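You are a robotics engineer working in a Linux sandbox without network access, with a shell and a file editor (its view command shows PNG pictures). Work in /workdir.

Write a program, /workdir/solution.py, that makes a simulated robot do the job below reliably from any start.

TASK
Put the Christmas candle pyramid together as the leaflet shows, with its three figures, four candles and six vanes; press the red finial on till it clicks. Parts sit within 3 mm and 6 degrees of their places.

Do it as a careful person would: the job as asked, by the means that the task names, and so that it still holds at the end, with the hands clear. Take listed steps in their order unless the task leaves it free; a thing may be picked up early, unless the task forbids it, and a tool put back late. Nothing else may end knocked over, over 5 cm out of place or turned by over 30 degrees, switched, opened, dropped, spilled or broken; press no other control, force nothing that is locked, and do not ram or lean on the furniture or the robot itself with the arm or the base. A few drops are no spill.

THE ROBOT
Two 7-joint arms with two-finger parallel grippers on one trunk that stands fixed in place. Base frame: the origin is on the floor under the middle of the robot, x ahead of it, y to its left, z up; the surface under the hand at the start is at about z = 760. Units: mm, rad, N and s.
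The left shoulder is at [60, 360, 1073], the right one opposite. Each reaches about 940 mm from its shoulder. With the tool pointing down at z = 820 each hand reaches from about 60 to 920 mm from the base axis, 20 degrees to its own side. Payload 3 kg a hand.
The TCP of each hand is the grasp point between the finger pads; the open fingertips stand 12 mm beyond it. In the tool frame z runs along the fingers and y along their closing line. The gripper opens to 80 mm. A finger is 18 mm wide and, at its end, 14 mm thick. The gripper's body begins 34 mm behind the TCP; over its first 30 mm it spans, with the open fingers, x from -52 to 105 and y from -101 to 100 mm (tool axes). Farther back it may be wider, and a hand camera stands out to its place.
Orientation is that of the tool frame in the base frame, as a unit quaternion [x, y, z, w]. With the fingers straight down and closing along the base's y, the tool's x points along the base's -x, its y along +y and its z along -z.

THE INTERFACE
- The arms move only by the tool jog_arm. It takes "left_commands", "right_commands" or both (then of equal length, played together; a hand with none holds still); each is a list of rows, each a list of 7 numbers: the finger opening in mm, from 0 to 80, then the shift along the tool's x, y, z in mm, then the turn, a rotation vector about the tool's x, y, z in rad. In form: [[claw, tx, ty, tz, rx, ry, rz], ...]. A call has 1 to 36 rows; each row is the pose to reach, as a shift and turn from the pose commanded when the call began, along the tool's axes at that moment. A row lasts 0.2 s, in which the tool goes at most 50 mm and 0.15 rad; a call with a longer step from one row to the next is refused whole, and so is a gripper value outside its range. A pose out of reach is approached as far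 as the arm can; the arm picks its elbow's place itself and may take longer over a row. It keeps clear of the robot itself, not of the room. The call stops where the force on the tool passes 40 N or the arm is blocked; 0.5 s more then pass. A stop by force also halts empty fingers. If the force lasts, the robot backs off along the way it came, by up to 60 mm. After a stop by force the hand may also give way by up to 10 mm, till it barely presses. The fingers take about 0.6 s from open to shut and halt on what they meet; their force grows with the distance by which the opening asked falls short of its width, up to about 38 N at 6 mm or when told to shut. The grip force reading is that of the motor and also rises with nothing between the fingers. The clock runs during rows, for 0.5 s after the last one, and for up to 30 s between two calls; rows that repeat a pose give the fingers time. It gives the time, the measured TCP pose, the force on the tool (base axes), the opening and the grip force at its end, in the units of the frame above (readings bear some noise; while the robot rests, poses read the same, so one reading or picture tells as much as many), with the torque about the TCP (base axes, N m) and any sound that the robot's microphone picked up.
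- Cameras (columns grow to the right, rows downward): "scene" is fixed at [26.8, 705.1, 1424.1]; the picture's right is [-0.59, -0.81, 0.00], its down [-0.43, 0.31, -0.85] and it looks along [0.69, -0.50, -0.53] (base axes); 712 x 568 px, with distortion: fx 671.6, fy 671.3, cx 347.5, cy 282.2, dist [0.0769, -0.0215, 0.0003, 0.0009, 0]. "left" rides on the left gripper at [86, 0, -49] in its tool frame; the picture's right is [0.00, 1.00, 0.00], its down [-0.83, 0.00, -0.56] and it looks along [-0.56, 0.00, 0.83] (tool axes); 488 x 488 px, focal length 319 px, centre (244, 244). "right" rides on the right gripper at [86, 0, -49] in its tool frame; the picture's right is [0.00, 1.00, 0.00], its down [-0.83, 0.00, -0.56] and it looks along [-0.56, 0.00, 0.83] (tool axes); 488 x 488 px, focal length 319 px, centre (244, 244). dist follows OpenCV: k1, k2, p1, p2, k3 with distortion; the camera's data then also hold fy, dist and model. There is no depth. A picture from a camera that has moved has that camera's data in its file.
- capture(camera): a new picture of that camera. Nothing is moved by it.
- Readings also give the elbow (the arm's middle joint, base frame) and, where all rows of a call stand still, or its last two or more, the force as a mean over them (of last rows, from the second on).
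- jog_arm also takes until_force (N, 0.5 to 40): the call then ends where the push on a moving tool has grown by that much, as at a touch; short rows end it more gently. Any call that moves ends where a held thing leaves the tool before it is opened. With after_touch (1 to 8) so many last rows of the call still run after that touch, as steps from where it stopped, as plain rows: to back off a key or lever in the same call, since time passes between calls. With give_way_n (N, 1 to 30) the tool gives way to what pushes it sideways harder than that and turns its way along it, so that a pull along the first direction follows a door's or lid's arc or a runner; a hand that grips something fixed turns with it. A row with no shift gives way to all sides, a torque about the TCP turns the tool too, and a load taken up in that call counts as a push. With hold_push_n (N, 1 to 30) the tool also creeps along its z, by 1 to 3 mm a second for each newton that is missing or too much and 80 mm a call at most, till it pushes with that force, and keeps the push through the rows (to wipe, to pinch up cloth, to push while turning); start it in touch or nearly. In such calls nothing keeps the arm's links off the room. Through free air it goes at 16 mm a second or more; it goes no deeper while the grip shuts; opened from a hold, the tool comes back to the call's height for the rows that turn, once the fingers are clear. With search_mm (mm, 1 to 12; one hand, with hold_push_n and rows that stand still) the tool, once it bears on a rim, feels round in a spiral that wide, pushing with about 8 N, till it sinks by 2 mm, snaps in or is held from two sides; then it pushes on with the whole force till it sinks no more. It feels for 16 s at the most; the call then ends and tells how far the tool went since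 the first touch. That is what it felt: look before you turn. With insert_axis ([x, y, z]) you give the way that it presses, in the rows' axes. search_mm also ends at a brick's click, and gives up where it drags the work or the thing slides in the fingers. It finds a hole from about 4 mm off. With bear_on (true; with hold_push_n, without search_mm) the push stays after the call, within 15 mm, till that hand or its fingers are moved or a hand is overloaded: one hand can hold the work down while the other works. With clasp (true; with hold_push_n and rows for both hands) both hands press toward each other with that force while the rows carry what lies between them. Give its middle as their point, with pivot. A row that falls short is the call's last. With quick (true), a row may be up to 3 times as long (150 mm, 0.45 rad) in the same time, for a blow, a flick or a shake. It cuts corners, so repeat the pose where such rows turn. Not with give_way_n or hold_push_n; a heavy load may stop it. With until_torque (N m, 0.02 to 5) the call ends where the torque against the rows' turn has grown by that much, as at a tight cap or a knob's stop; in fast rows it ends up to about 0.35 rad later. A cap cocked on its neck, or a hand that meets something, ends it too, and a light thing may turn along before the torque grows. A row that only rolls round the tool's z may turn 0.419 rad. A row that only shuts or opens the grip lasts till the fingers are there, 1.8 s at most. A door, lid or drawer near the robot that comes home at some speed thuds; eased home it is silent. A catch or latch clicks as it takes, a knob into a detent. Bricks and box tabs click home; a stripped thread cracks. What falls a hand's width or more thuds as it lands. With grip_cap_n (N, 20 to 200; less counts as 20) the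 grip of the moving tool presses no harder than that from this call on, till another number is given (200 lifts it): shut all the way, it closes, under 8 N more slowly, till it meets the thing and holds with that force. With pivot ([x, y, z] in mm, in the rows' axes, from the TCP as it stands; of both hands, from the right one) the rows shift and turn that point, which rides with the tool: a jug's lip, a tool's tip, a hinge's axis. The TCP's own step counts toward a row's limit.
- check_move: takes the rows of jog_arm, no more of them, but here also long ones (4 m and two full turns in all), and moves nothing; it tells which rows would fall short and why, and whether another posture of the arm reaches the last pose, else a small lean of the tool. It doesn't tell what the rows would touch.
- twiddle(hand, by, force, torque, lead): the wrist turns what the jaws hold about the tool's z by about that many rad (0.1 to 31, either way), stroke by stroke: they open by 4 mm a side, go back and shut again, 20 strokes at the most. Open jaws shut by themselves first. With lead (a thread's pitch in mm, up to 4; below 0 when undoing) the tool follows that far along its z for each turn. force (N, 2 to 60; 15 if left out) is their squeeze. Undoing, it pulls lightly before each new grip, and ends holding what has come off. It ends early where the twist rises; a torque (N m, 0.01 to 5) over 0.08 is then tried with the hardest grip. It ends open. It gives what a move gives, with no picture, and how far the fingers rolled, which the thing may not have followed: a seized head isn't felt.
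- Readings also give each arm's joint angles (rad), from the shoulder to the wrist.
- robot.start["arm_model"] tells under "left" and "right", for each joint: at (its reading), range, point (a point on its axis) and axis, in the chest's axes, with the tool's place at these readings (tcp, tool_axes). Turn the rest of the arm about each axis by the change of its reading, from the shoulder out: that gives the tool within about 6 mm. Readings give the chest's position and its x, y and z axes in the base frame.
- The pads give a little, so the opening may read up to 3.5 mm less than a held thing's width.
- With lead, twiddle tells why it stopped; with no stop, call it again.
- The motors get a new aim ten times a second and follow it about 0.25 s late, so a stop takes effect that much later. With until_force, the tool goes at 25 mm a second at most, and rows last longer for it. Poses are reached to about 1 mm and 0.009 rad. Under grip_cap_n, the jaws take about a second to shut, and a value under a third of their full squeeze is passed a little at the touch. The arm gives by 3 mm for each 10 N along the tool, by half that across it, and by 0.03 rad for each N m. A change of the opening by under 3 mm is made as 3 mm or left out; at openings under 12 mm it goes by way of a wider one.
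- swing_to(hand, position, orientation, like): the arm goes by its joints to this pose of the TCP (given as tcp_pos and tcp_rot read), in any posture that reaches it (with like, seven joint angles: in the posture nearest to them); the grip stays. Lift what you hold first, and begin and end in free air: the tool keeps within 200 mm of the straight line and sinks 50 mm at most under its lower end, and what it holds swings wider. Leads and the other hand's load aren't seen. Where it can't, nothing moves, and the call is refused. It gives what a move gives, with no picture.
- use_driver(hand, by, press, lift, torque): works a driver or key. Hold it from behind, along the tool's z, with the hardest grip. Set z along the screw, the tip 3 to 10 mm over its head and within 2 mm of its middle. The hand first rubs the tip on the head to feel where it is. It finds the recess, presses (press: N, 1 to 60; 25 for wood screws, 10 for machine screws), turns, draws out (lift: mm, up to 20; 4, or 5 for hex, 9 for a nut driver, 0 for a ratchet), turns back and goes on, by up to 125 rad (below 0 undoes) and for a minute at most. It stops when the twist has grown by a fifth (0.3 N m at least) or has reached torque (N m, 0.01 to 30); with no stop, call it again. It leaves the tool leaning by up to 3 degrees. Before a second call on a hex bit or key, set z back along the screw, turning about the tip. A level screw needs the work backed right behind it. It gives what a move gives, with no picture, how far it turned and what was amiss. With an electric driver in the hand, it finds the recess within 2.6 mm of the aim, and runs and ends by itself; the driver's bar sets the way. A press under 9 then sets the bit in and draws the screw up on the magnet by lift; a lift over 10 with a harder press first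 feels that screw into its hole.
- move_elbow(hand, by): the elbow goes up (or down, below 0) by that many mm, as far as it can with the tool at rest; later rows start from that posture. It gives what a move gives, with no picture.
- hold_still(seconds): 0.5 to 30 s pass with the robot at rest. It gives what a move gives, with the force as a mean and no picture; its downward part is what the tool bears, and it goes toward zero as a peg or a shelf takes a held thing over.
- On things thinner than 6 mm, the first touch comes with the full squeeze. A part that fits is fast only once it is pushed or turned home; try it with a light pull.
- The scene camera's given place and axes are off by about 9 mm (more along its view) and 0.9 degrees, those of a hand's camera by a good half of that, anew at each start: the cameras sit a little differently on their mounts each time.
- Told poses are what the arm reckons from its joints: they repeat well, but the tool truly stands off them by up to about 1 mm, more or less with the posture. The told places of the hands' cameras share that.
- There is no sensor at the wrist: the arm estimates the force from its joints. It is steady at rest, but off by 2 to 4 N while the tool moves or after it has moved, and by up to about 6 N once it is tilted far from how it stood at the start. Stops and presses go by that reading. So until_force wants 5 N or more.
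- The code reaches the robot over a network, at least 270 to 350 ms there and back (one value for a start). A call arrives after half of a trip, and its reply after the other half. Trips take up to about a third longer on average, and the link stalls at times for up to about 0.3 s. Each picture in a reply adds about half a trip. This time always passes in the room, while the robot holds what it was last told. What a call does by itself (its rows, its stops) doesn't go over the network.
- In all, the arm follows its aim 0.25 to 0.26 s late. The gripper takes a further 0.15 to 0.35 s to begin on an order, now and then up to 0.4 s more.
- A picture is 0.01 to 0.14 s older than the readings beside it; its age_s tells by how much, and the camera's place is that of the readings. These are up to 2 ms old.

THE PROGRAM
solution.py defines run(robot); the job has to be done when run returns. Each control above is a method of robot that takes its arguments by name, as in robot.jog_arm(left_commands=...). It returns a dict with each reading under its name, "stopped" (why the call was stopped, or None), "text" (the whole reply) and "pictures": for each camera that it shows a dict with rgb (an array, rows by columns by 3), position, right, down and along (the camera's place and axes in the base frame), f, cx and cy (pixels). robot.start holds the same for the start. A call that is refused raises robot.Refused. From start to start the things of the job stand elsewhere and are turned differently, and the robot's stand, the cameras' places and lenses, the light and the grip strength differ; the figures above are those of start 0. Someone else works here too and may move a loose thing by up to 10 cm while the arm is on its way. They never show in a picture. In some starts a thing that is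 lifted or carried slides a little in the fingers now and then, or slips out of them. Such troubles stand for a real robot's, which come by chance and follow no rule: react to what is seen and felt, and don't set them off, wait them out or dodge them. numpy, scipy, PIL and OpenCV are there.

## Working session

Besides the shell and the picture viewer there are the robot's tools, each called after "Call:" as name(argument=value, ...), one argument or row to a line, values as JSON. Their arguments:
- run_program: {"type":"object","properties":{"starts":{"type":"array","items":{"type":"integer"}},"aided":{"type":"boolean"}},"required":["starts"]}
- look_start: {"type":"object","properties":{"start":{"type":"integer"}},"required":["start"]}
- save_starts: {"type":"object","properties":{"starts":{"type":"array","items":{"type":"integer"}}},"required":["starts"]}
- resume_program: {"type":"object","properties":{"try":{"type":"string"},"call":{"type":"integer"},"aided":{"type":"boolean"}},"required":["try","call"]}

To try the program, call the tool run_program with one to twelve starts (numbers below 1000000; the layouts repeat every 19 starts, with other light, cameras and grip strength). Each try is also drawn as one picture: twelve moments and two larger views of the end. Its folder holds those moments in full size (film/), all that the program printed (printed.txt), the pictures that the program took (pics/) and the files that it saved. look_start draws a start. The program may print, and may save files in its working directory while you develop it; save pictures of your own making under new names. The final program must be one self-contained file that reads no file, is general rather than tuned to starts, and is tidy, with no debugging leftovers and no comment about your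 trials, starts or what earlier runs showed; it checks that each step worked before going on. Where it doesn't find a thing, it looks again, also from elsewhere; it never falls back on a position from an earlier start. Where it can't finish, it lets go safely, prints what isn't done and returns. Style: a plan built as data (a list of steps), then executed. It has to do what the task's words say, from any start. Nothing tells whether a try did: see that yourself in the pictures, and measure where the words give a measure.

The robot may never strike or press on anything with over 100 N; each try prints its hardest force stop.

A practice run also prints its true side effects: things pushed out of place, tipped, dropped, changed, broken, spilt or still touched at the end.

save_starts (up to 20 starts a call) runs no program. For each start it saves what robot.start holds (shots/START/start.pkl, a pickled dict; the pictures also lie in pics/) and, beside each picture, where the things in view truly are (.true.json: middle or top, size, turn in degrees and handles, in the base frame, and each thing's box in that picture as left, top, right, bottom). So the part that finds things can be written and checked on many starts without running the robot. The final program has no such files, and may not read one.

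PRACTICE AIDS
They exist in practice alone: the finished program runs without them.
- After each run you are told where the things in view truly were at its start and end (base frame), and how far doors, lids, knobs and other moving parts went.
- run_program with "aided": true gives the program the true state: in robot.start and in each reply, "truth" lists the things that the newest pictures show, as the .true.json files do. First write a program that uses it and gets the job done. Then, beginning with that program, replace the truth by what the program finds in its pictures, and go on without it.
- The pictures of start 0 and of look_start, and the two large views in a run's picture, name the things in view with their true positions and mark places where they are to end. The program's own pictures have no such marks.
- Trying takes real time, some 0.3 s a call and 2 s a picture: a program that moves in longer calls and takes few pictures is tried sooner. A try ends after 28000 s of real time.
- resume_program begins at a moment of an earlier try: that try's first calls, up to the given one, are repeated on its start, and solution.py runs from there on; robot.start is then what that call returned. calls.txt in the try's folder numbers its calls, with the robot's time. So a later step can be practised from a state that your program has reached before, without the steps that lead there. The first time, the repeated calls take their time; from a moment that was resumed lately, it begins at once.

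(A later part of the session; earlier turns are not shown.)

Call:
run_program(
  starts=[88,90,92,93,96,98,99,101,105,106,114,116],
)

```text
start 88: the program ran to its end; ended at 1764 s after 920 calls; force stops 0; side effects: none; picture: runs/035_start88/film.png
truly, at the start (base frame, mm): pyramid base middle [770.0, 70.0, 776.0], turned -90.0 degrees; pyramid turntable middle [700.0, 300.0, 785.0], turned -90.0 degrees; pyramid spindle middle [848.0, 463.0, 874.0], turned -90.0 degrees; little bear middle [695.0, 395.0, 786.0], turned 41.0 degrees; little spruce middle [801.0, 412.0, 803.0], turned -128.0 degrees; little spruce middle [793.0, 357.0, 803.0], turned -10.0 degrees; turned pillar middle [848.0, 507.0, 849.0], turned -90.0 degrees; turned pillar middle [848.0, 419.0, 849.0], turned -90.0 degrees; cross beam middle [645.0, -325.0, 776.0], turned -87.0 degrees; pyramid candle middle [848.0, 375.0, 807.0], turned -90.0 degrees; pyramid candle middle [848.0, 331.0, 807.0], turned -90.0 degrees; pyramid candle middle [848.0, 287.0, 807.0], turned -90.0 degrees; pyramid candle middle [848.0, 243.0, 807.0], turned -90.0 degrees; rotor hub middle [608.0, -149.0, 783.0], turned -156.0 degrees; rotor vane middle [606.0, 14.0, 772.0], turned -56.0 degrees; rotor vane middle [801.0, -185.0, 789.0], turned 3.0 degrees
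truly, at the end (base frame, mm): pyramid base middle [770.0, 70.0, 776.0], turned -90.0 degrees; pyramid turntable middle [770.0, 70.0, 797.0], turned -91.0 degrees; pyramid spindle middle [770.0, 70.0, 870.0], turned -133.0 degrees; little bear middle [730.0, 70.0, 802.0], turned -91.0 degrees; little spruce middle [790.0, 35.0, 819.0], turned 56.0 degrees; little spruce middle [791.0, 104.0, 819.0], turned -120.0 degrees; turned pillar middle [770.0, 148.0, 843.0], turned -133.0 degrees; turned pillar middle [770.0, -8.0, 843.0], turned -143.0 degrees; cross beam middle [770.0, 70.0, 914.0], turned -90.0 degrees; pyramid candle middle [836.0, 4.0, 817.0], turned -140.0 degrees; pyramid candle middle [704.0, 3.0, 817.0], turned -79.0 degrees; pyramid candle middle [704.0, 136.0, 817.0], turned -110.0 degrees; pyramid candle middle [836.0, 136.0, 817.0], turned -127.0 degrees; rotor hub middle [770.0, 70.0, 951.0], turned -149.0 degrees; rotor vane middle [828.0, 105.0, 958.0], turned 31.0 degrees; rotor vane middle [771.0, 3.0, 957.0], turned -89.0 degrees
put a vane on the hub: the vane had to be put down, as there was no way on with this grip
put a vane on the hub: the vane is not where it was
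put a vane on the hub: the fingers stopped 8 mm short and 22 mm wide at the vane
put a finial on the spindle: the finial is not where it was
ALL STEPS DONE
calls 920 sim 1764.2 real 2803 cpu 392 MB 381

start 90: the program ran to its end; ended at 1600 s after 903 calls; force stops 0; side effects: none; picture: runs/035_start90/film.png
truly, at the start (base frame, mm): pyramid base middle [770.0, 120.0, 776.0], turned -90.0 degrees; pyramid turntable middle [700.0, 350.0, 785.0], turned -90.0 degrees; pyramid spindle middle [848.0, 513.0, 874.0], turned -90.0 degrees; little bear middle [690.0, 455.0, 786.0], turned 155.0 degrees; little spruce middle [566.0, 323.0, 793.0], turned 36.0 degrees; little spruce middle [802.0, 497.0, 803.0], turned -28.0 degrees; turned pillar middle [848.0, 557.0, 849.0], turned -90.0 degrees; turned pillar middle [848.0, 469.0, 849.0], turned -90.0 degrees; cross beam middle [603.0, -312.0, 776.0], turned 93.0 degrees; pyramid candle middle [848.0, 425.0, 807.0], turned -90.0 degrees; pyramid candle middle [848.0, 381.0, 807.0], turned -90.0 degrees; pyramid candle middle [848.0, 337.0, 807.0], turned -90.0 degrees; pyramid candle middle [848.0, 293.0, 807.0], turned -90.0 degrees; rotor hub middle [663.0, -63.0, 783.0], turned -8.0 degrees; rotor vane middle [793.0, -58.0, 789.0], turned 0.0 degrees; rotor vane middle [818.0, -160.0, 782.0], turned 168.0 degrees
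truly, at the end (base frame, mm): pyramid base middle [704.0, 136.0, 776.0], turned -92.0 degrees; pyramid turntable middle [704.0, 136.0, 797.0], turned -95.0 degrees; pyramid spindle middle [704.0, 136.0, 870.0], turned -159.0 degrees; little bear middle [664.0, 139.0, 802.0], turned -100.0 degrees; little spruce middle [721.0, 100.0, 819.0], turned 47.0 degrees; little spruce middle [727.0, 169.0, 819.0], turned -120.0 degrees; turned pillar middle [708.0, 214.0, 843.0], turned -151.0 degrees; turned pillar middle [701.0, 58.0, 843.0], turned -156.0 degrees; cross beam middle [704.0, 136.0, 914.0], turned 88.0 degrees; pyramid candle middle [635.0, 73.0, 817.0], turned -84.0 degrees; pyramid candle middle [773.0, 199.0, 817.0], turned 154.0 degrees; rotor hub middle [704.0, 136.0, 951.0], turned -31.0 degrees; rotor vane middle [645.0, 104.0, 957.0], turned -151.0 degrees; rotor vane middle [763.0, 168.0, 957.0], turned 28.0 degrees; rotor vane middle [762.0, 101.0, 957.0], turned -31.0 degrees; rotor vane middle [706.0, 203.0, 958.0], turned 89.0 degrees
put a turntable on the base: the base is not where it was
put a vane on the hub: the vane had to be put down, as there was no way on with this grip
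put a finial on the spindle: the finial is not where it was
ALL STEPS DONE
calls 903 sim 1599.6 real 2558 cpu 245 MB 345

start 92: the program ran to its end; ended at 1386 s after 777 calls; force stops 0; side effects: none; picture: runs/035_start92/film.png
truly, at the start (base frame, mm): pyramid base middle [770.0, 20.0, 776.0], turned -90.0 degrees; pyramid turntable middle [700.0, 250.0, 785.0], turned -90.0 degrees; pyramid spindle middle [848.0, 413.0, 874.0], turned -90.0 degrees; little bear middle [586.0, 338.0, 776.0], turned 63.0 degrees; little spruce middle [713.0, 347.0, 803.0], turned 148.0 degrees; little spruce middle [809.0, 427.0, 803.0], turned -176.0 degrees; turned pillar middle [848.0, 457.0, 849.0], turned -90.0 degrees; turned pillar middle [848.0, 369.0, 849.0], turned -90.0 degrees; cross beam middle [649.0, -346.0, 776.0], turned -87.0 degrees; pyramid candle middle [848.0, 325.0, 807.0], turned -90.0 degrees; pyramid candle middle [848.0, 281.0, 807.0], turned -90.0 degrees; pyramid candle middle [848.0, 237.0, 807.0], turned -90.0 degrees; pyramid candle middle [848.0, 193.0, 807.0], turned -90.0 degrees; rotor hub middle [648.0, -176.0, 783.0], turned 32.0 degrees; rotor vane middle [802.0, -154.0, 789.0], turned 3.0 degrees; rotor vane middle [805.0, -205.0, 789.0], turned 3.0 degrees
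truly, at the end (base frame, mm): pyramid base middle [770.0, 20.0, 776.0], turned -90.0 degrees; pyramid turntable middle [771.0, 20.0, 797.0], turned -92.0 degrees; pyramid spindle middle [770.0, 20.0, 870.0], turned -147.0 degrees; little bear middle [731.0, 20.0, 802.0], turned -94.0 degrees; little spruce middle [790.0, -15.0, 819.0], turned 42.0 degrees; little spruce middle [792.0, 54.0, 819.0], turned 38.0 degrees; turned pillar middle [770.0, 98.0, 843.0], turned -136.0 degrees; turned pillar middle [770.0, -58.0, 843.0], turned -135.0 degrees; cross beam middle [770.0, 20.0, 914.0], turned -90.0 degrees; pyramid candle middle [704.0, -46.0, 817.0], turned -78.0 degrees; pyramid candle middle [704.0, 86.0, 817.0], turned -102.0 degrees; pyramid candle middle [836.0, 86.0, 817.0], turned -122.0 degrees; rotor hub middle [771.0, 20.0, 951.0], turned -32.0 degrees; rotor vane middle [828.0, -15.0, 957.0], turned -32.0 degrees; rotor vane middle [712.0, -12.0, 957.0], turned -152.0 degrees; rotor vane middle [830.0, 52.0, 957.0], turned 28.0 degrees
ALL STEPS DONE
calls 777 sim 1385.4 real 2298 cpu 216 MB 359

start 93: the program ran to its end; ended at 1756 s after 917 calls; force stops 0; side effects: none; picture: runs/035_start93/film.png
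truly, at the start (base frame, mm): pyramid base middle [770.0, 120.0, 776.0], turned -90.0 degrees; pyramid turntable middle [700.0, 350.0, 785.0], turned -90.0 degrees; pyramid spindle middle [848.0, 513.0, 874.0], turned -90.0 degrees; little bear middle [598.0, 306.0, 776.0], turned 141.0 degrees; little spruce middle [566.0, 432.0, 793.0], turned -132.0 degrees; little spruce middle [708.0, 494.0, 803.0], turned 169.0 degrees; turned pillar middle [848.0, 557.0, 849.0], turned -90.0 degrees; turned pillar middle [848.0, 469.0, 849.0], turned -90.0 degrees; cross beam middle [645.0, -240.0, 776.0], turned -90.0 degrees; pyramid candle middle [848.0, 425.0, 807.0], turned -90.0 degrees; pyramid candle middle [848.0, 381.0, 807.0], turned -90.0 degrees; pyramid candle middle [848.0, 337.0, 807.0], turned -90.0 degrees; pyramid candle middle [848.0, 293.0, 807.0], turned -90.0 degrees; rotor hub middle [592.0, -67.0, 779.0], turned -73.0 degrees; rotor vane middle [809.0, -58.0, 789.0], turned 0.0 degrees; rotor vane middle [809.0, -109.0, 789.0], turned 0.0 degrees
truly, at the end (base frame, mm): pyramid base middle [770.0, 120.0, 776.0], turned -90.0 degrees; pyramid turntable middle [771.0, 120.0, 797.0], turned -91.0 degrees; pyramid spindle middle [770.0, 120.0, 870.0], turned -126.0 degrees; little bear middle [731.0, 119.0, 802.0], turned -91.0 degrees; little spruce middle [791.0, 85.0, 819.0], turned -124.0 degrees; little spruce middle [791.0, 154.0, 819.0], turned 17.0 degrees; turned pillar middle [770.0, 198.0, 843.0], turned -139.0 degrees; turned pillar middle [770.0, 42.0, 843.0], turned -144.0 degrees; cross beam middle [771.0, 120.0, 914.0], turned -90.0 degrees; pyramid candle middle [836.0, 54.0, 817.0], turned -164.0 degrees; pyramid candle middle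 [704.0, 54.0, 817.0], turned -75.0 degrees; pyramid candle middle [704.0, 186.0, 817.0], turned -109.0 degrees; pyramid candle middle [836.0, 186.0, 817.0], turned -123.0 degrees; rotor hub middle [770.0, 121.0, 951.0], turned -29.0 degrees; rotor vane middle [769.0, 188.0, 957.0], turned 90.0 degrees; rotor vane middle [829.0, 88.0, 957.0], turned -30.0 degrees
put a spruce on the turntable: the spruce is not where it was
put a beam on the base: the beam is not where it was
put a hub on the spindle: the hub is not where it was
put a vane on the hub: the right hand was stopped: None
put a finial on the spindle: the fingers stopped 0 mm short and 17 mm wide at the finial
put a finial on the spindle: the finial is not where it was
put a finial on the spindle: the fingers stopped 1 mm short and 18 mm wide at the finial
put a finial on the spindle: the finial is not where it was
ALL STEPS DONE
calls 917 sim 1755.3 real 2752 cpu 319 MB 368

start 96: the program ran to its end; ended at 1533 s after 844 calls; force stops 0; side effects: none; picture: runs/035_start96/film.png
truly, at the start (base frame, mm): pyramid base middle [770.0, -30.0, 776.0], turned -90.0 degrees; pyramid turntable middle [700.0, 200.0, 785.0], turned -90.0 degrees; pyramid spindle middle [848.0, 363.0, 874.0], turned -90.0 degrees; little bear middle [799.0, 390.0, 786.0], turned -15.0 degrees; little spruce middle [796.0, 271.0, 803.0], turned -102.0 degrees; little spruce middle [691.0, 295.0, 803.0], turned -2.0 degrees; turned pillar middle [848.0, 407.0, 849.0], turned -90.0 degrees; turned pillar middle [848.0, 319.0, 849.0], turned -90.0 degrees; cross beam middle [631.0, -423.0, 776.0], turned 90.0 degrees; pyramid candle middle [848.0, 275.0, 807.0], turned -90.0 degrees; pyramid candle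 middle [848.0, 231.0, 807.0], turned -90.0 degrees; pyramid candle middle [848.0, 187.0, 807.0], turned -90.0 degrees; pyramid candle middle [848.0, 143.0, 807.0], turned -90.0 degrees; rotor hub middle [673.0, -236.0, 783.0], turned -88.0 degrees; rotor vane middle [807.0, -213.0, 789.0], turned 2.0 degrees; rotor vane middle [809.0, -264.0, 789.0], turned 2.0 degrees
truly, at the end (base frame, mm): pyramid base middle [770.0, -30.0, 776.0], turned -90.0 degrees; pyramid turntable middle [770.0, -30.0, 797.0], turned -91.0 degrees; pyramid spindle middle [770.0, -30.0, 870.0], turned -124.0 degrees; little bear middle [730.0, -30.0, 802.0], turned -93.0 degrees; little spruce middle [791.0, 4.0, 819.0], turned 113.0 degrees; little spruce middle [790.0, -65.0, 819.0], turned -91.0 degrees; turned pillar middle [770.0, 48.0, 843.0], turned -133.0 degrees; turned pillar middle [770.0, -108.0, 843.0], turned -130.0 degrees; cross beam middle [771.0, -30.0, 914.0], turned -90.0 degrees; pyramid candle middle [836.0, -96.0, 817.0], turned -135.0 degrees; pyramid candle middle [704.0, -96.0, 817.0], turned -81.0 degrees; pyramid candle middle [704.0, 36.0, 817.0], turned -110.0 degrees; pyramid candle middle [836.0, 36.0, 817.0], turned -126.0 degrees; rotor hub middle [770.0, -30.0, 951.0], turned -30.0 degrees; rotor vane middle [712.0, -64.0, 957.0], turned -150.0 degrees; rotor vane middle [712.0, 3.0, 957.0], turned 150.0 degrees
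put a spruce on the turntable: the spruce is not where it was
put a beam on the base: the beam stopped 10.3 mm short
ALL STEPS DONE
calls 844 sim 1533.1 real 2550 cpu 278 MB 360

start 98: the program ran to its end; ended at 1359 s after 746 calls; force stops 1, the hardest at 47 N; side effects: pyr finial is still touched; picture: runs/035_start98/film.png
truly, at the start (base frame, mm): pyramid base middle [770.0, 20.0, 776.0], turned -90.0 degrees; pyramid turntable middle [700.0, 250.0, 785.0], turned -90.0 degrees; pyramid spindle middle [848.0, 413.0, 874.0], turned -90.0 degrees; little bear middle [593.0, 301.0, 776.0], turned -50.0 degrees; little spruce middle [738.0, 354.0, 803.0], turned -51.0 degrees; little spruce middle [805.0, 305.0, 803.0], turned -84.0 degrees; turned pillar middle [848.0, 457.0, 849.0], turned -90.0 degrees; turned pillar middle [848.0, 369.0, 849.0], turned -90.0 degrees; cross beam middle [647.0, -375.0, 776.0], turned 93.0 degrees; pyramid candle middle [848.0, 325.0, 807.0], turned -90.0 degrees; pyramid candle middle [848.0, 281.0, 807.0], turned -90.0 degrees; pyramid candle middle [848.0, 237.0, 807.0], turned -90.0 degrees; pyramid candle middle [848.0, 193.0, 807.0], turned -90.0 degrees; rotor hub middle [675.0, -175.0, 783.0], turned -90.0 degrees; rotor vane middle [587.0, -231.0, 772.0], turned -109.0 degrees; rotor vane middle [809.0, -209.0, 789.0], turned 0.0 degrees
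truly, at the end (base frame, mm): pyramid base middle [770.0, 20.0, 776.0], turned -90.0 degrees; cross beam middle [770.0, 20.0, 914.0], turned 90.0 degrees; rotor hub middle [770.0, 19.0, 951.0], turned -145.0 degrees; rotor vane middle [765.0, 87.0, 957.0], turned 95.0 degrees; rotor vane middle [709.0, 48.0, 957.0], turned 155.0 degrees; rotor vane middle [826.0, 57.0, 957.0], turned 35.0 degrees; red finial middle [622.0, -159.0, 912.0], turned 5.0 degrees; vane board middle [759.0, -288.0, 773.0], turned -91.0 degrees; leaflet middle [1029.0, 53.0, 893.0], turned -89.0 degrees
put a vane on the hub: the vane stopped 13.6 mm short
put a finial on the spindle: the finial lies otherwise than planned for
put a finial on the spindle: the right hand was stopped: stopped in row 8 (left hand): the force on the tool passed its limit at 47 N (the readings are from after the stop) (hand on the other arm); the commanded pose is now the measured one
put a finial on the spindle: the left hand was stopped: stopped in row 4 (left hand): the force on the tool changed by as much as was asked (hand on the other arm); the commanded pose now lies on the row's line, as far along as the tool got
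put a finial on the spindle: the left hand was stopped: stopped in row 4 (left hand): the force on the tool changed by as much as was asked (hand on the other arm); the commanded pose now lies on the row's line, as far along as the tool got
put a finial on the spindle: the left hand was stopped: stopped in row 4 (left hand): the force on the tool changed by as much as was asked (hand on the other arm); the commanded pose now lies on the row's line, as far along as the tool got
put a finial on the spindle: the left hand was stopped: stopped in row 4 (left hand): the force on the tool changed by as much as was asked (hand on the other arm); the commanded pose now lies on the row's line, as far along as the tool got
put a finial on the spindle: the left hand was stopped: stopped in row 3 (left hand): the force on the tool changed by as much as was asked (hand on the other arm); the commanded pose now lies on the row's line, as far along as the tool got
put a finial on the spindle: the left hand was stopped: stopped in row 4 (left hand): the force on the tool changed by as much as was asked (hand on the other arm); the commanded pose now lies on the row's line, as far along as the tool got
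put a finial on the spindle: the left hand was stopped: stopped in row 4 (left hand): the force on the tool changed by as much as was asked (hand on the other arm); the commanded pose now lies on the row's line, as far along as the tool got
FAILED at step 15 Trouble('it could not put a finial on the spindle')
calls 746 sim 1359.2 real 2376 cpu 264 MB 364

start 99: the program ran to its end; ended at 1531 s after 830 calls; force stops 2, the hardest at 40 N; side effects: none; picture: runs/035_start99/film.png
truly, at the start (base frame, mm): pyramid base middle [770.0, 20.0, 776.0], turned -90.0 degrees; pyramid turntable middle [707.0, 242.0, 785.0], turned -90.0 degrees; pyramid spindle middle [854.0, 405.0, 874.0], turned -90.0 degrees; little bear middle [587.0, 154.0, 776.0], turned 107.0 degrees; little spruce middle [666.0, 431.0, 803.0], turned -90.0 degrees; little spruce middle [792.0, 399.0, 803.0], turned -28.0 degrees; turned pillar middle [854.0, 449.0, 849.0], turned -90.0 degrees; turned pillar middle [854.0, 361.0, 849.0], turned -90.0 degrees; cross beam middle [638.0, -333.0, 776.0], turned -92.0 degrees; pyramid candle middle [854.0, 317.0, 807.0], turned -90.0 degrees; pyramid candle middle [854.0, 273.0, 807.0], turned -90.0 degrees; pyramid candle middle [855.0, 229.0, 807.0], turned -90.0 degrees; pyramid candle middle [855.0, 185.0, 807.0], turned -90.0 degrees; rotor hub middle [673.0, -169.0, 783.0], turned -92.0 degrees; rotor vane middle [598.0, -8.0, 772.0], turned 111.0 degrees; rotor vane middle [806.0, -207.0, 789.0], turned -2.0 degrees
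truly, at the end (base frame, mm): pyramid base middle [770.0, 20.0, 776.0], turned -90.0 degrees; pyramid turntable middle [770.0, 20.0, 797.0], turned -91.0 degrees; little bear middle [731.0, 20.0, 802.0], turned -91.0 degrees; little spruce middle [790.0, -15.0, 819.0], turned 153.0 degrees; little spruce middle [791.0, 54.0, 819.0], turned -119.0 degrees; turned pillar middle [770.0, 98.0, 843.0], turned -122.0 degrees; turned pillar middle [770.0, -58.0, 843.0], turned -140.0 degrees; cross beam middle [770.0, 20.0, 914.0], turned -90.0 degrees; pyramid candle middle [836.0, -46.0, 817.0], turned -149.0 degrees; pyramid candle middle [704.0, -46.0, 817.0], turned -83.0 degrees; pyramid candle middle [704.0, 86.0, 817.0], turned -105.0 degrees; pyramid candle middle [836.0, 86.0, 817.0], turned -121.0 degrees; rotor hub middle [770.0, 20.0, 951.0], turned -149.0 degrees; rotor vane middle [769.0, 88.0, 957.0], turned 91.0 degrees; rotor vane middle [712.0, -14.0, 957.0], turned -149.0 degrees; rotor vane middle [771.0, -47.0, 957.0], turned -89.0 degrees
put a turntable on the base: the turntable is not where it was
ALL STEPS DONE
calls 830 sim 1531.0 real 2554 cpu 271 MB 366

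start 101: the program ran to its end; ended at 1342 s after 804 calls; force stops 0; side effects: none; picture: runs/035_start101/film.png
truly, at the start (base frame, mm): pyramid base middle [770.0, 20.0, 776.0], turned -90.0 degrees; pyramid turntable middle [700.0, 250.0, 785.0], turned -90.0 degrees; pyramid spindle middle [848.0, 413.0, 874.0], turned -90.0 degrees; little bear middle [749.0, 348.0, 786.0], turned 102.0 degrees; little spruce middle [568.0, 233.0, 793.0], turned -107.0 degrees; little spruce middle [553.0, 334.0, 771.0], turned -121.0 degrees; turned pillar middle [848.0, 457.0, 849.0], turned -90.0 degrees; turned pillar middle [848.0, 369.0, 849.0], turned -90.0 degrees; cross beam middle [610.0, -355.0, 776.0], turned -73.0 degrees; pyramid candle middle [848.0, 325.0, 807.0], turned -90.0 degrees; pyramid candle middle [848.0, 281.0, 807.0], turned -90.0 degrees; pyramid candle middle [848.0, 237.0, 807.0], turned -90.0 degrees; pyramid candle middle [848.0, 193.0, 807.0], turned -90.0 degrees; rotor hub middle [606.0, -157.0, 783.0], turned -176.0 degrees; rotor vane middle [797.0, -157.0, 789.0], turned 1.0 degrees; rotor vane middle [798.0, -208.0, 789.0], turned 1.0 degrees
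truly, at the end (base frame, mm): pyramid base middle [770.0, 20.0, 776.0], turned -90.0 degrees; pyramid turntable middle [770.0, 20.0, 797.0], turned -91.0 degrees; pyramid spindle middle [770.0, 20.0, 870.0], turned -143.0 degrees; little bear middle [730.0, 20.0, 802.0], turned -92.0 degrees; little spruce middle [790.0, -14.0, 819.0], turned -168.0 degrees; little spruce middle [791.0, 54.0, 819.0], turned -7.0 degrees; turned pillar middle [770.0, 98.0, 843.0], turned -136.0 degrees; turned pillar middle [770.0, -58.0, 843.0], turned -141.0 degrees; cross beam middle [770.0, 20.0, 914.0], turned 90.0 degrees; pyramid candle middle [836.0, -46.0, 817.0], turned -147.0 degrees; pyramid candle middle [704.0, -46.0, 817.0], turned -78.0 degrees; pyramid candle middle [704.0, 86.0, 817.0], turned -101.0 degrees; pyramid candle middle [836.0, 86.0, 817.0], turned -125.0 degrees; rotor hub middle [770.0, 21.0, 951.0], turned 89.0 degrees; rotor vane middle [828.0, -14.0, 957.0], turned -31.0 degrees; rotor vane middle [829.0, 53.0, 957.0], turned 29.0 degrees
ALL STEPS DONE
calls 804 sim 1341.7 real 2156 cpu 169 MB 369

start 105: the program ran to its end; ended at 1581 s after 845 calls; force stops 0; side effects: none; picture: runs/035_start105/film.png
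truly, at the start (base frame, mm): pyramid base middle [770.0, 20.0, 776.0], turned -90.0 degrees; pyramid turntable middle [700.0, 250.0, 785.0], turned -90.0 degrees; pyramid spindle middle [848.0, 413.0, 874.0], turned -90.0 degrees; little bear middle [707.0, 343.0, 786.0], turned 164.0 degrees; little spruce middle [717.0, 410.0, 803.0], turned -134.0 degrees; little spruce middle [793.0, 327.0, 803.0], turned -105.0 degrees; turned pillar middle [848.0, 457.0, 849.0], turned -90.0 degrees; turned pillar middle [848.0, 369.0, 849.0], turned -90.0 degrees; cross beam middle [650.0, -364.0, 776.0], turned -91.0 degrees; pyramid candle middle [848.0, 325.0, 807.0], turned -90.0 degrees; pyramid candle middle [848.0, 281.0, 807.0], turned -90.0 degrees; pyramid candle middle [848.0, 237.0, 807.0], turned -90.0 degrees; pyramid candle middle [848.0, 193.0, 807.0], turned -90.0 degrees; rotor hub middle [683.0, -199.0, 783.0], turned -91.0 degrees; rotor vane middle [817.0, -184.0, 789.0], turned -1.0 degrees; rotor vane middle [577.0, -204.0, 772.0], turned 95.0 degrees
truly, at the end (base frame, mm): pyramid base middle [770.0, 20.0, 776.0], turned -90.0 degrees; pyramid turntable middle [770.0, 20.0, 797.0], turned -91.0 degrees; pyramid spindle middle [770.0, 20.0, 870.0], turned -125.0 degrees; little bear middle [730.0, 20.0, 802.0], turned -92.0 degrees; little spruce middle [789.0, -15.0, 819.0], turned 102.0 degrees; little spruce middle [790.0, 55.0, 819.0], turned 168.0 degrees; turned pillar middle [770.0, 98.0, 843.0], turned -133.0 degrees; turned pillar middle [770.0, -58.0, 843.0], turned -139.0 degrees; cross beam middle [770.0, 20.0, 914.0], turned 90.0 degrees; pyramid candle middle [836.0, -46.0, 817.0], turned -145.0 degrees; pyramid candle middle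 [704.0, -46.0, 817.0], turned -85.0 degrees; pyramid candle middle [704.0, 86.0, 817.0], turned -118.0 degrees; pyramid candle middle [836.0, 87.0, 817.0], turned -122.0 degrees; rotor hub middle [770.0, 20.0, 951.0], turned -151.0 degrees; rotor vane middle [828.0, -15.0, 957.0], turned -31.0 degrees; rotor vane middle [713.0, 55.0, 957.0], turned 149.0 degrees
put a vane on the hub: the vane is not where it was
ALL STEPS DONE
calls 845 sim 1580.5 real 2770 cpu 355 MB 366

start 106: the program ran to its end; ended at 1507 s after 852 calls; force stops 0; side effects: none; picture: runs/035_start106/film.png
truly, at the start (base frame, mm): pyramid base middle [770.0, 20.0, 776.0], turned -90.0 degrees; pyramid turntable middle [700.0, 250.0, 785.0], turned -90.0 degrees; pyramid spindle middle [848.0, 413.0, 874.0], turned -90.0 degrees; little bear middle [716.0, 373.0, 786.0], turned 30.0 degrees; little spruce middle [790.0, 424.0, 803.0], turned 74.0 degrees; little spruce middle [601.0, 150.0, 793.0], turned 79.0 degrees; turned pillar middle [848.0, 457.0, 849.0], turned -90.0 degrees; turned pillar middle [848.0, 369.0, 849.0], turned -90.0 degrees; cross beam middle [655.0, -434.0, 776.0], turned -121.0 degrees; pyramid candle middle [848.0, 325.0, 807.0], turned -90.0 degrees; pyramid candle middle [848.0, 281.0, 807.0], turned -90.0 degrees; pyramid candle middle [848.0, 237.0, 807.0], turned -90.0 degrees; pyramid candle middle [848.0, 193.0, 807.0], turned -90.0 degrees; rotor hub middle [680.0, -274.0, 783.0], turned 77.0 degrees; rotor vane middle [587.0, -64.0, 772.0], turned -129.0 degrees; rotor vane middle [826.0, -160.0, 783.0], turned -55.0 degrees
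truly, at the end (base frame, mm): pyramid base middle [770.0, 20.0, 776.0], turned -90.0 degrees; pyramid turntable middle [770.0, 20.0, 797.0], turned -93.0 degrees; pyramid spindle middle [770.0, 20.0, 870.0], turned -120.0 degrees; little bear middle [730.0, 21.0, 802.0], turned -93.0 degrees; little spruce middle [792.0, 54.0, 819.0], turned -10.0 degrees; little spruce middle [789.0, -15.0, 819.0], turned 21.0 degrees; turned pillar middle [770.0, 98.0, 843.0], turned -122.0 degrees; turned pillar middle [770.0, -58.0, 843.0], turned -139.0 degrees; cross beam middle [770.0, 20.0, 914.0], turned -90.0 degrees; pyramid candle middle [836.0, -46.0, 817.0], turned -151.0 degrees; pyramid candle middle [704.0, -46.0, 817.0], turned -71.0 degrees; pyramid candle middle [704.0, 86.0, 817.0], turned -105.0 degrees; pyramid candle middle [836.0, 86.0, 817.0], turned -121.0 degrees; rotor hub middle [770.0, 20.0, 951.0], turned 31.0 degrees; rotor vane middle [828.0, 54.0, 957.0], turned 31.0 degrees; rotor vane middle [712.0, 53.0, 957.0], turned 151.0 degrees
put a vane on the hub: the left arm has no free way
put a vane on the hub: the vane is not where it was
ALL STEPS DONE
calls 852 sim 1506.3 real 2521 cpu 240 MB 365

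start 114: the program ran to its end; ended at 1880 s after 1003 calls; force stops 0; side effects: none; picture: runs/035_start114/film.png
truly, at the start (base frame, mm): pyramid base middle [770.0, 120.0, 776.0], turned -90.0 degrees; pyramid turntable middle [700.0, 350.0, 785.0], turned -90.0 degrees; pyramid spindle middle [848.0, 513.0, 874.0], turned -90.0 degrees; little bear middle [791.0, 492.0, 786.0], turned -11.0 degrees; little spruce middle [571.0, 406.0, 793.0], turned -41.0 degrees; little spruce middle [711.0, 443.0, 803.0], turned -23.0 degrees; turned pillar middle [848.0, 557.0, 849.0], turned -90.0 degrees; turned pillar middle [848.0, 469.0, 849.0], turned -90.0 degrees; cross beam middle [636.0, -262.0, 776.0], turned 107.0 degrees; pyramid candle middle [848.0, 425.0, 807.0], turned -90.0 degrees; pyramid candle middle [848.0, 381.0, 807.0], turned -90.0 degrees; pyramid candle middle [848.0, 337.0, 807.0], turned -90.0 degrees; pyramid candle middle [848.0, 293.0, 807.0], turned -90.0 degrees; rotor hub middle [630.0, -90.0, 783.0], turned -82.0 degrees; rotor vane middle [814.0, -53.0, 789.0], turned -2.0 degrees; rotor vane middle [813.0, -104.0, 789.0], turned -2.0 degrees
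truly, at the end (base frame, mm): pyramid base middle [770.0, 120.0, 776.0], turned -90.0 degrees; pyramid turntable middle [770.0, 120.0, 797.0], turned -90.0 degrees; pyramid spindle middle [770.0, 120.0, 870.0], turned -123.0 degrees; little bear middle [731.0, 119.0, 802.0], turned -90.0 degrees; little spruce middle [791.0, 86.0, 819.0], turned -30.0 degrees; little spruce middle [791.0, 154.0, 819.0], turned 146.0 degrees; turned pillar middle [770.0, 198.0, 843.0], turned -161.0 degrees; turned pillar middle [770.0, 42.0, 843.0], turned -142.0 degrees; cross beam middle [770.0, 121.0, 914.0], turned -90.0 degrees; pyramid candle middle [836.0, 54.0, 817.0], turned -150.0 degrees; pyramid candle middle [704.0, 54.0, 817.0], turned -68.0 degrees; pyramid candle middle [704.0, 186.0, 817.0], turned -106.0 degrees; pyramid candle middle [836.0, 186.0, 817.0], turned -125.0 degrees; rotor hub middle [770.0, 120.0, 951.0], turned 29.0 degrees; rotor vane middle [829.0, 153.0, 957.0], turned 29.0 degrees; rotor vane middle [828.0, 85.0, 957.0], turned -31.0 degrees
put a bear on the turntable: the bear is not where it was
put a beam on the base: the beam is not where it was
put a beam on the base: the beam is not where it was
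put a hub on the spindle: the hub is not where it was
put a hub on the spindle: the hub stopped 35.6 mm short
put a vane on the hub: the vane could not be picked up as it seemed to lie
ALL STEPS DONE
calls 1003 sim 1879.8 real 3090 cpu 373 MB 396

start 116: the program ran to its end; ended at 2142 s after 1184 calls; force stops 0; side effects: none; picture: runs/035_start116/film.png
truly, at the start (base frame, mm): pyramid base middle [770.0, 120.0, 776.0], turned -90.0 degrees; pyramid turntable middle [700.0, 350.0, 785.0], turned -90.0 degrees; pyramid spindle middle [848.0, 513.0, 874.0], turned -90.0 degrees; little bear middle [600.0, 351.0, 776.0], turned 56.0 degrees; little spruce middle [660.0, 540.0, 803.0], turned -90.0 degrees; little spruce middle [758.0, 533.0, 803.0], turned 12.0 degrees; turned pillar middle [848.0, 557.0, 849.0], turned -90.0 degrees; turned pillar middle [848.0, 469.0, 849.0], turned -90.0 degrees; cross beam middle [645.0, -240.0, 776.0], turned -90.0 degrees; pyramid candle middle [848.0, 425.0, 807.0], turned -90.0 degrees; pyramid candle middle [848.0, 381.0, 807.0], turned -90.0 degrees; pyramid candle middle [848.0, 337.0, 807.0], turned -90.0 degrees; pyramid candle middle [848.0, 293.0, 807.0], turned -90.0 degrees; rotor hub middle [675.0, -75.0, 783.0], turned -90.0 degrees; rotor vane middle [844.0, -48.0, 779.0], turned 39.0 degrees; rotor vane middle [585.0, 58.0, 772.0], turned 86.0 degrees
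truly, at the end (base frame, mm): pyramid base middle [770.0, 120.0, 776.0], turned -90.0 degrees; pyramid turntable middle [770.0, 120.0, 797.0], turned -90.0 degrees; pyramid spindle middle [770.0, 120.0, 870.0], turned -147.0 degrees; little bear middle [730.0, 119.0, 802.0], turned -90.0 degrees; little spruce middle [790.0, 85.0, 819.0], turned -62.0 degrees; little spruce middle [790.0, 155.0, 819.0], turned -103.0 degrees; turned pillar middle [770.0, 198.0, 843.0], turned -157.0 degrees; turned pillar middle [770.0, 42.0, 843.0], turned -146.0 degrees; cross beam middle [770.0, 120.0, 914.0], turned -90.0 degrees; pyramid candle middle [836.0, 54.0, 817.0], turned -165.0 degrees; pyramid candle middle [836.0, 186.0, 817.0], turned -130.0 degrees; pyramid candle middle [704.0, 186.0, 817.0], turned -170.0 degrees; rotor hub middle [770.0, 120.0, 951.0], turned 30.0 degrees; rotor vane middle [712.0, 153.0, 958.0], turned 150.0 degrees; rotor vane middle [770.0, 53.0, 957.0], turned -90.0 degrees; rotor vane middle [828.0, 154.0, 957.0], turned 30.0 degrees
put a candle on the base: the candle lies otherwise than planned for
put a hub on the spindle: the hub stopped 37.2 mm short
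put a hub on the spindle: the hub stopped 39.2 mm short
put a hub on the spindle: the hub stopped 40.2 mm short
put a hub on the spindle: the hub stopped 39.3 mm short
put a hub on the spindle: the hub stopped 39.0 mm short
put a hub on the spindle: the hub stopped 38.6 mm short
put a hub on the spindle: the hub sits 1.6 mm and 10 degrees off
put a vane on the hub: the vane could not be picked up as it seemed to lie
put a finial on the spindle: the finial is not where it was
ALL STEPS DONE
calls 1184 sim 2142.1 real 3554 cpu 393 MB 363
```

```bash
cd /workdir; ls; wc -l src/*; ls runs | tail -20
```

```text
ba.py
build.sh
c1.py
c2.py
c3.py
c4.py
c5.py
c6.py
c7.py
cal_t.py
cal_t2.py
dev.json
devlib.py
dv.py
dv2.py
ed.py
eng.py
f1.py
f2.py
f3.py
f4.py
f5.py
fin1.py
lens_t.py
lp.py
m1.py
m2.py
m3.py
m4.py
p1.py
p2.py
p3.py
p4.py
p5.py
pics
pk.py
py
runs
shots
solution.py
src
start0
t1.py
t2.py
t3.py
tmp
tools_montage.py
v1.py
v2.py
   207 src/a_geom.py
   165 src/b_fit.py
    37 src/base0.py
   196 src/c_parts.py
   215 src/d_find.py
    23 src/e1.py
    46 src/e2.py
   233 src/e_arm.py
   273 src/f_room.py
   164 src/g_survey.py
   422 src/h_plan.py
   271 src/i_work.py
   286 src/j_job.py
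    38 src/kin.py
   195 src/z_dev.py
  2771 total
034_start85
034_start86
034_start87
034_start89
034_start91
034_start94
034_start95
034_start97
035_start101
035_start105
035_start106
035_start114
035_start116
035_start88
035_start90
035_start92
035_start93
035_start96
035_start98
035_start99
```

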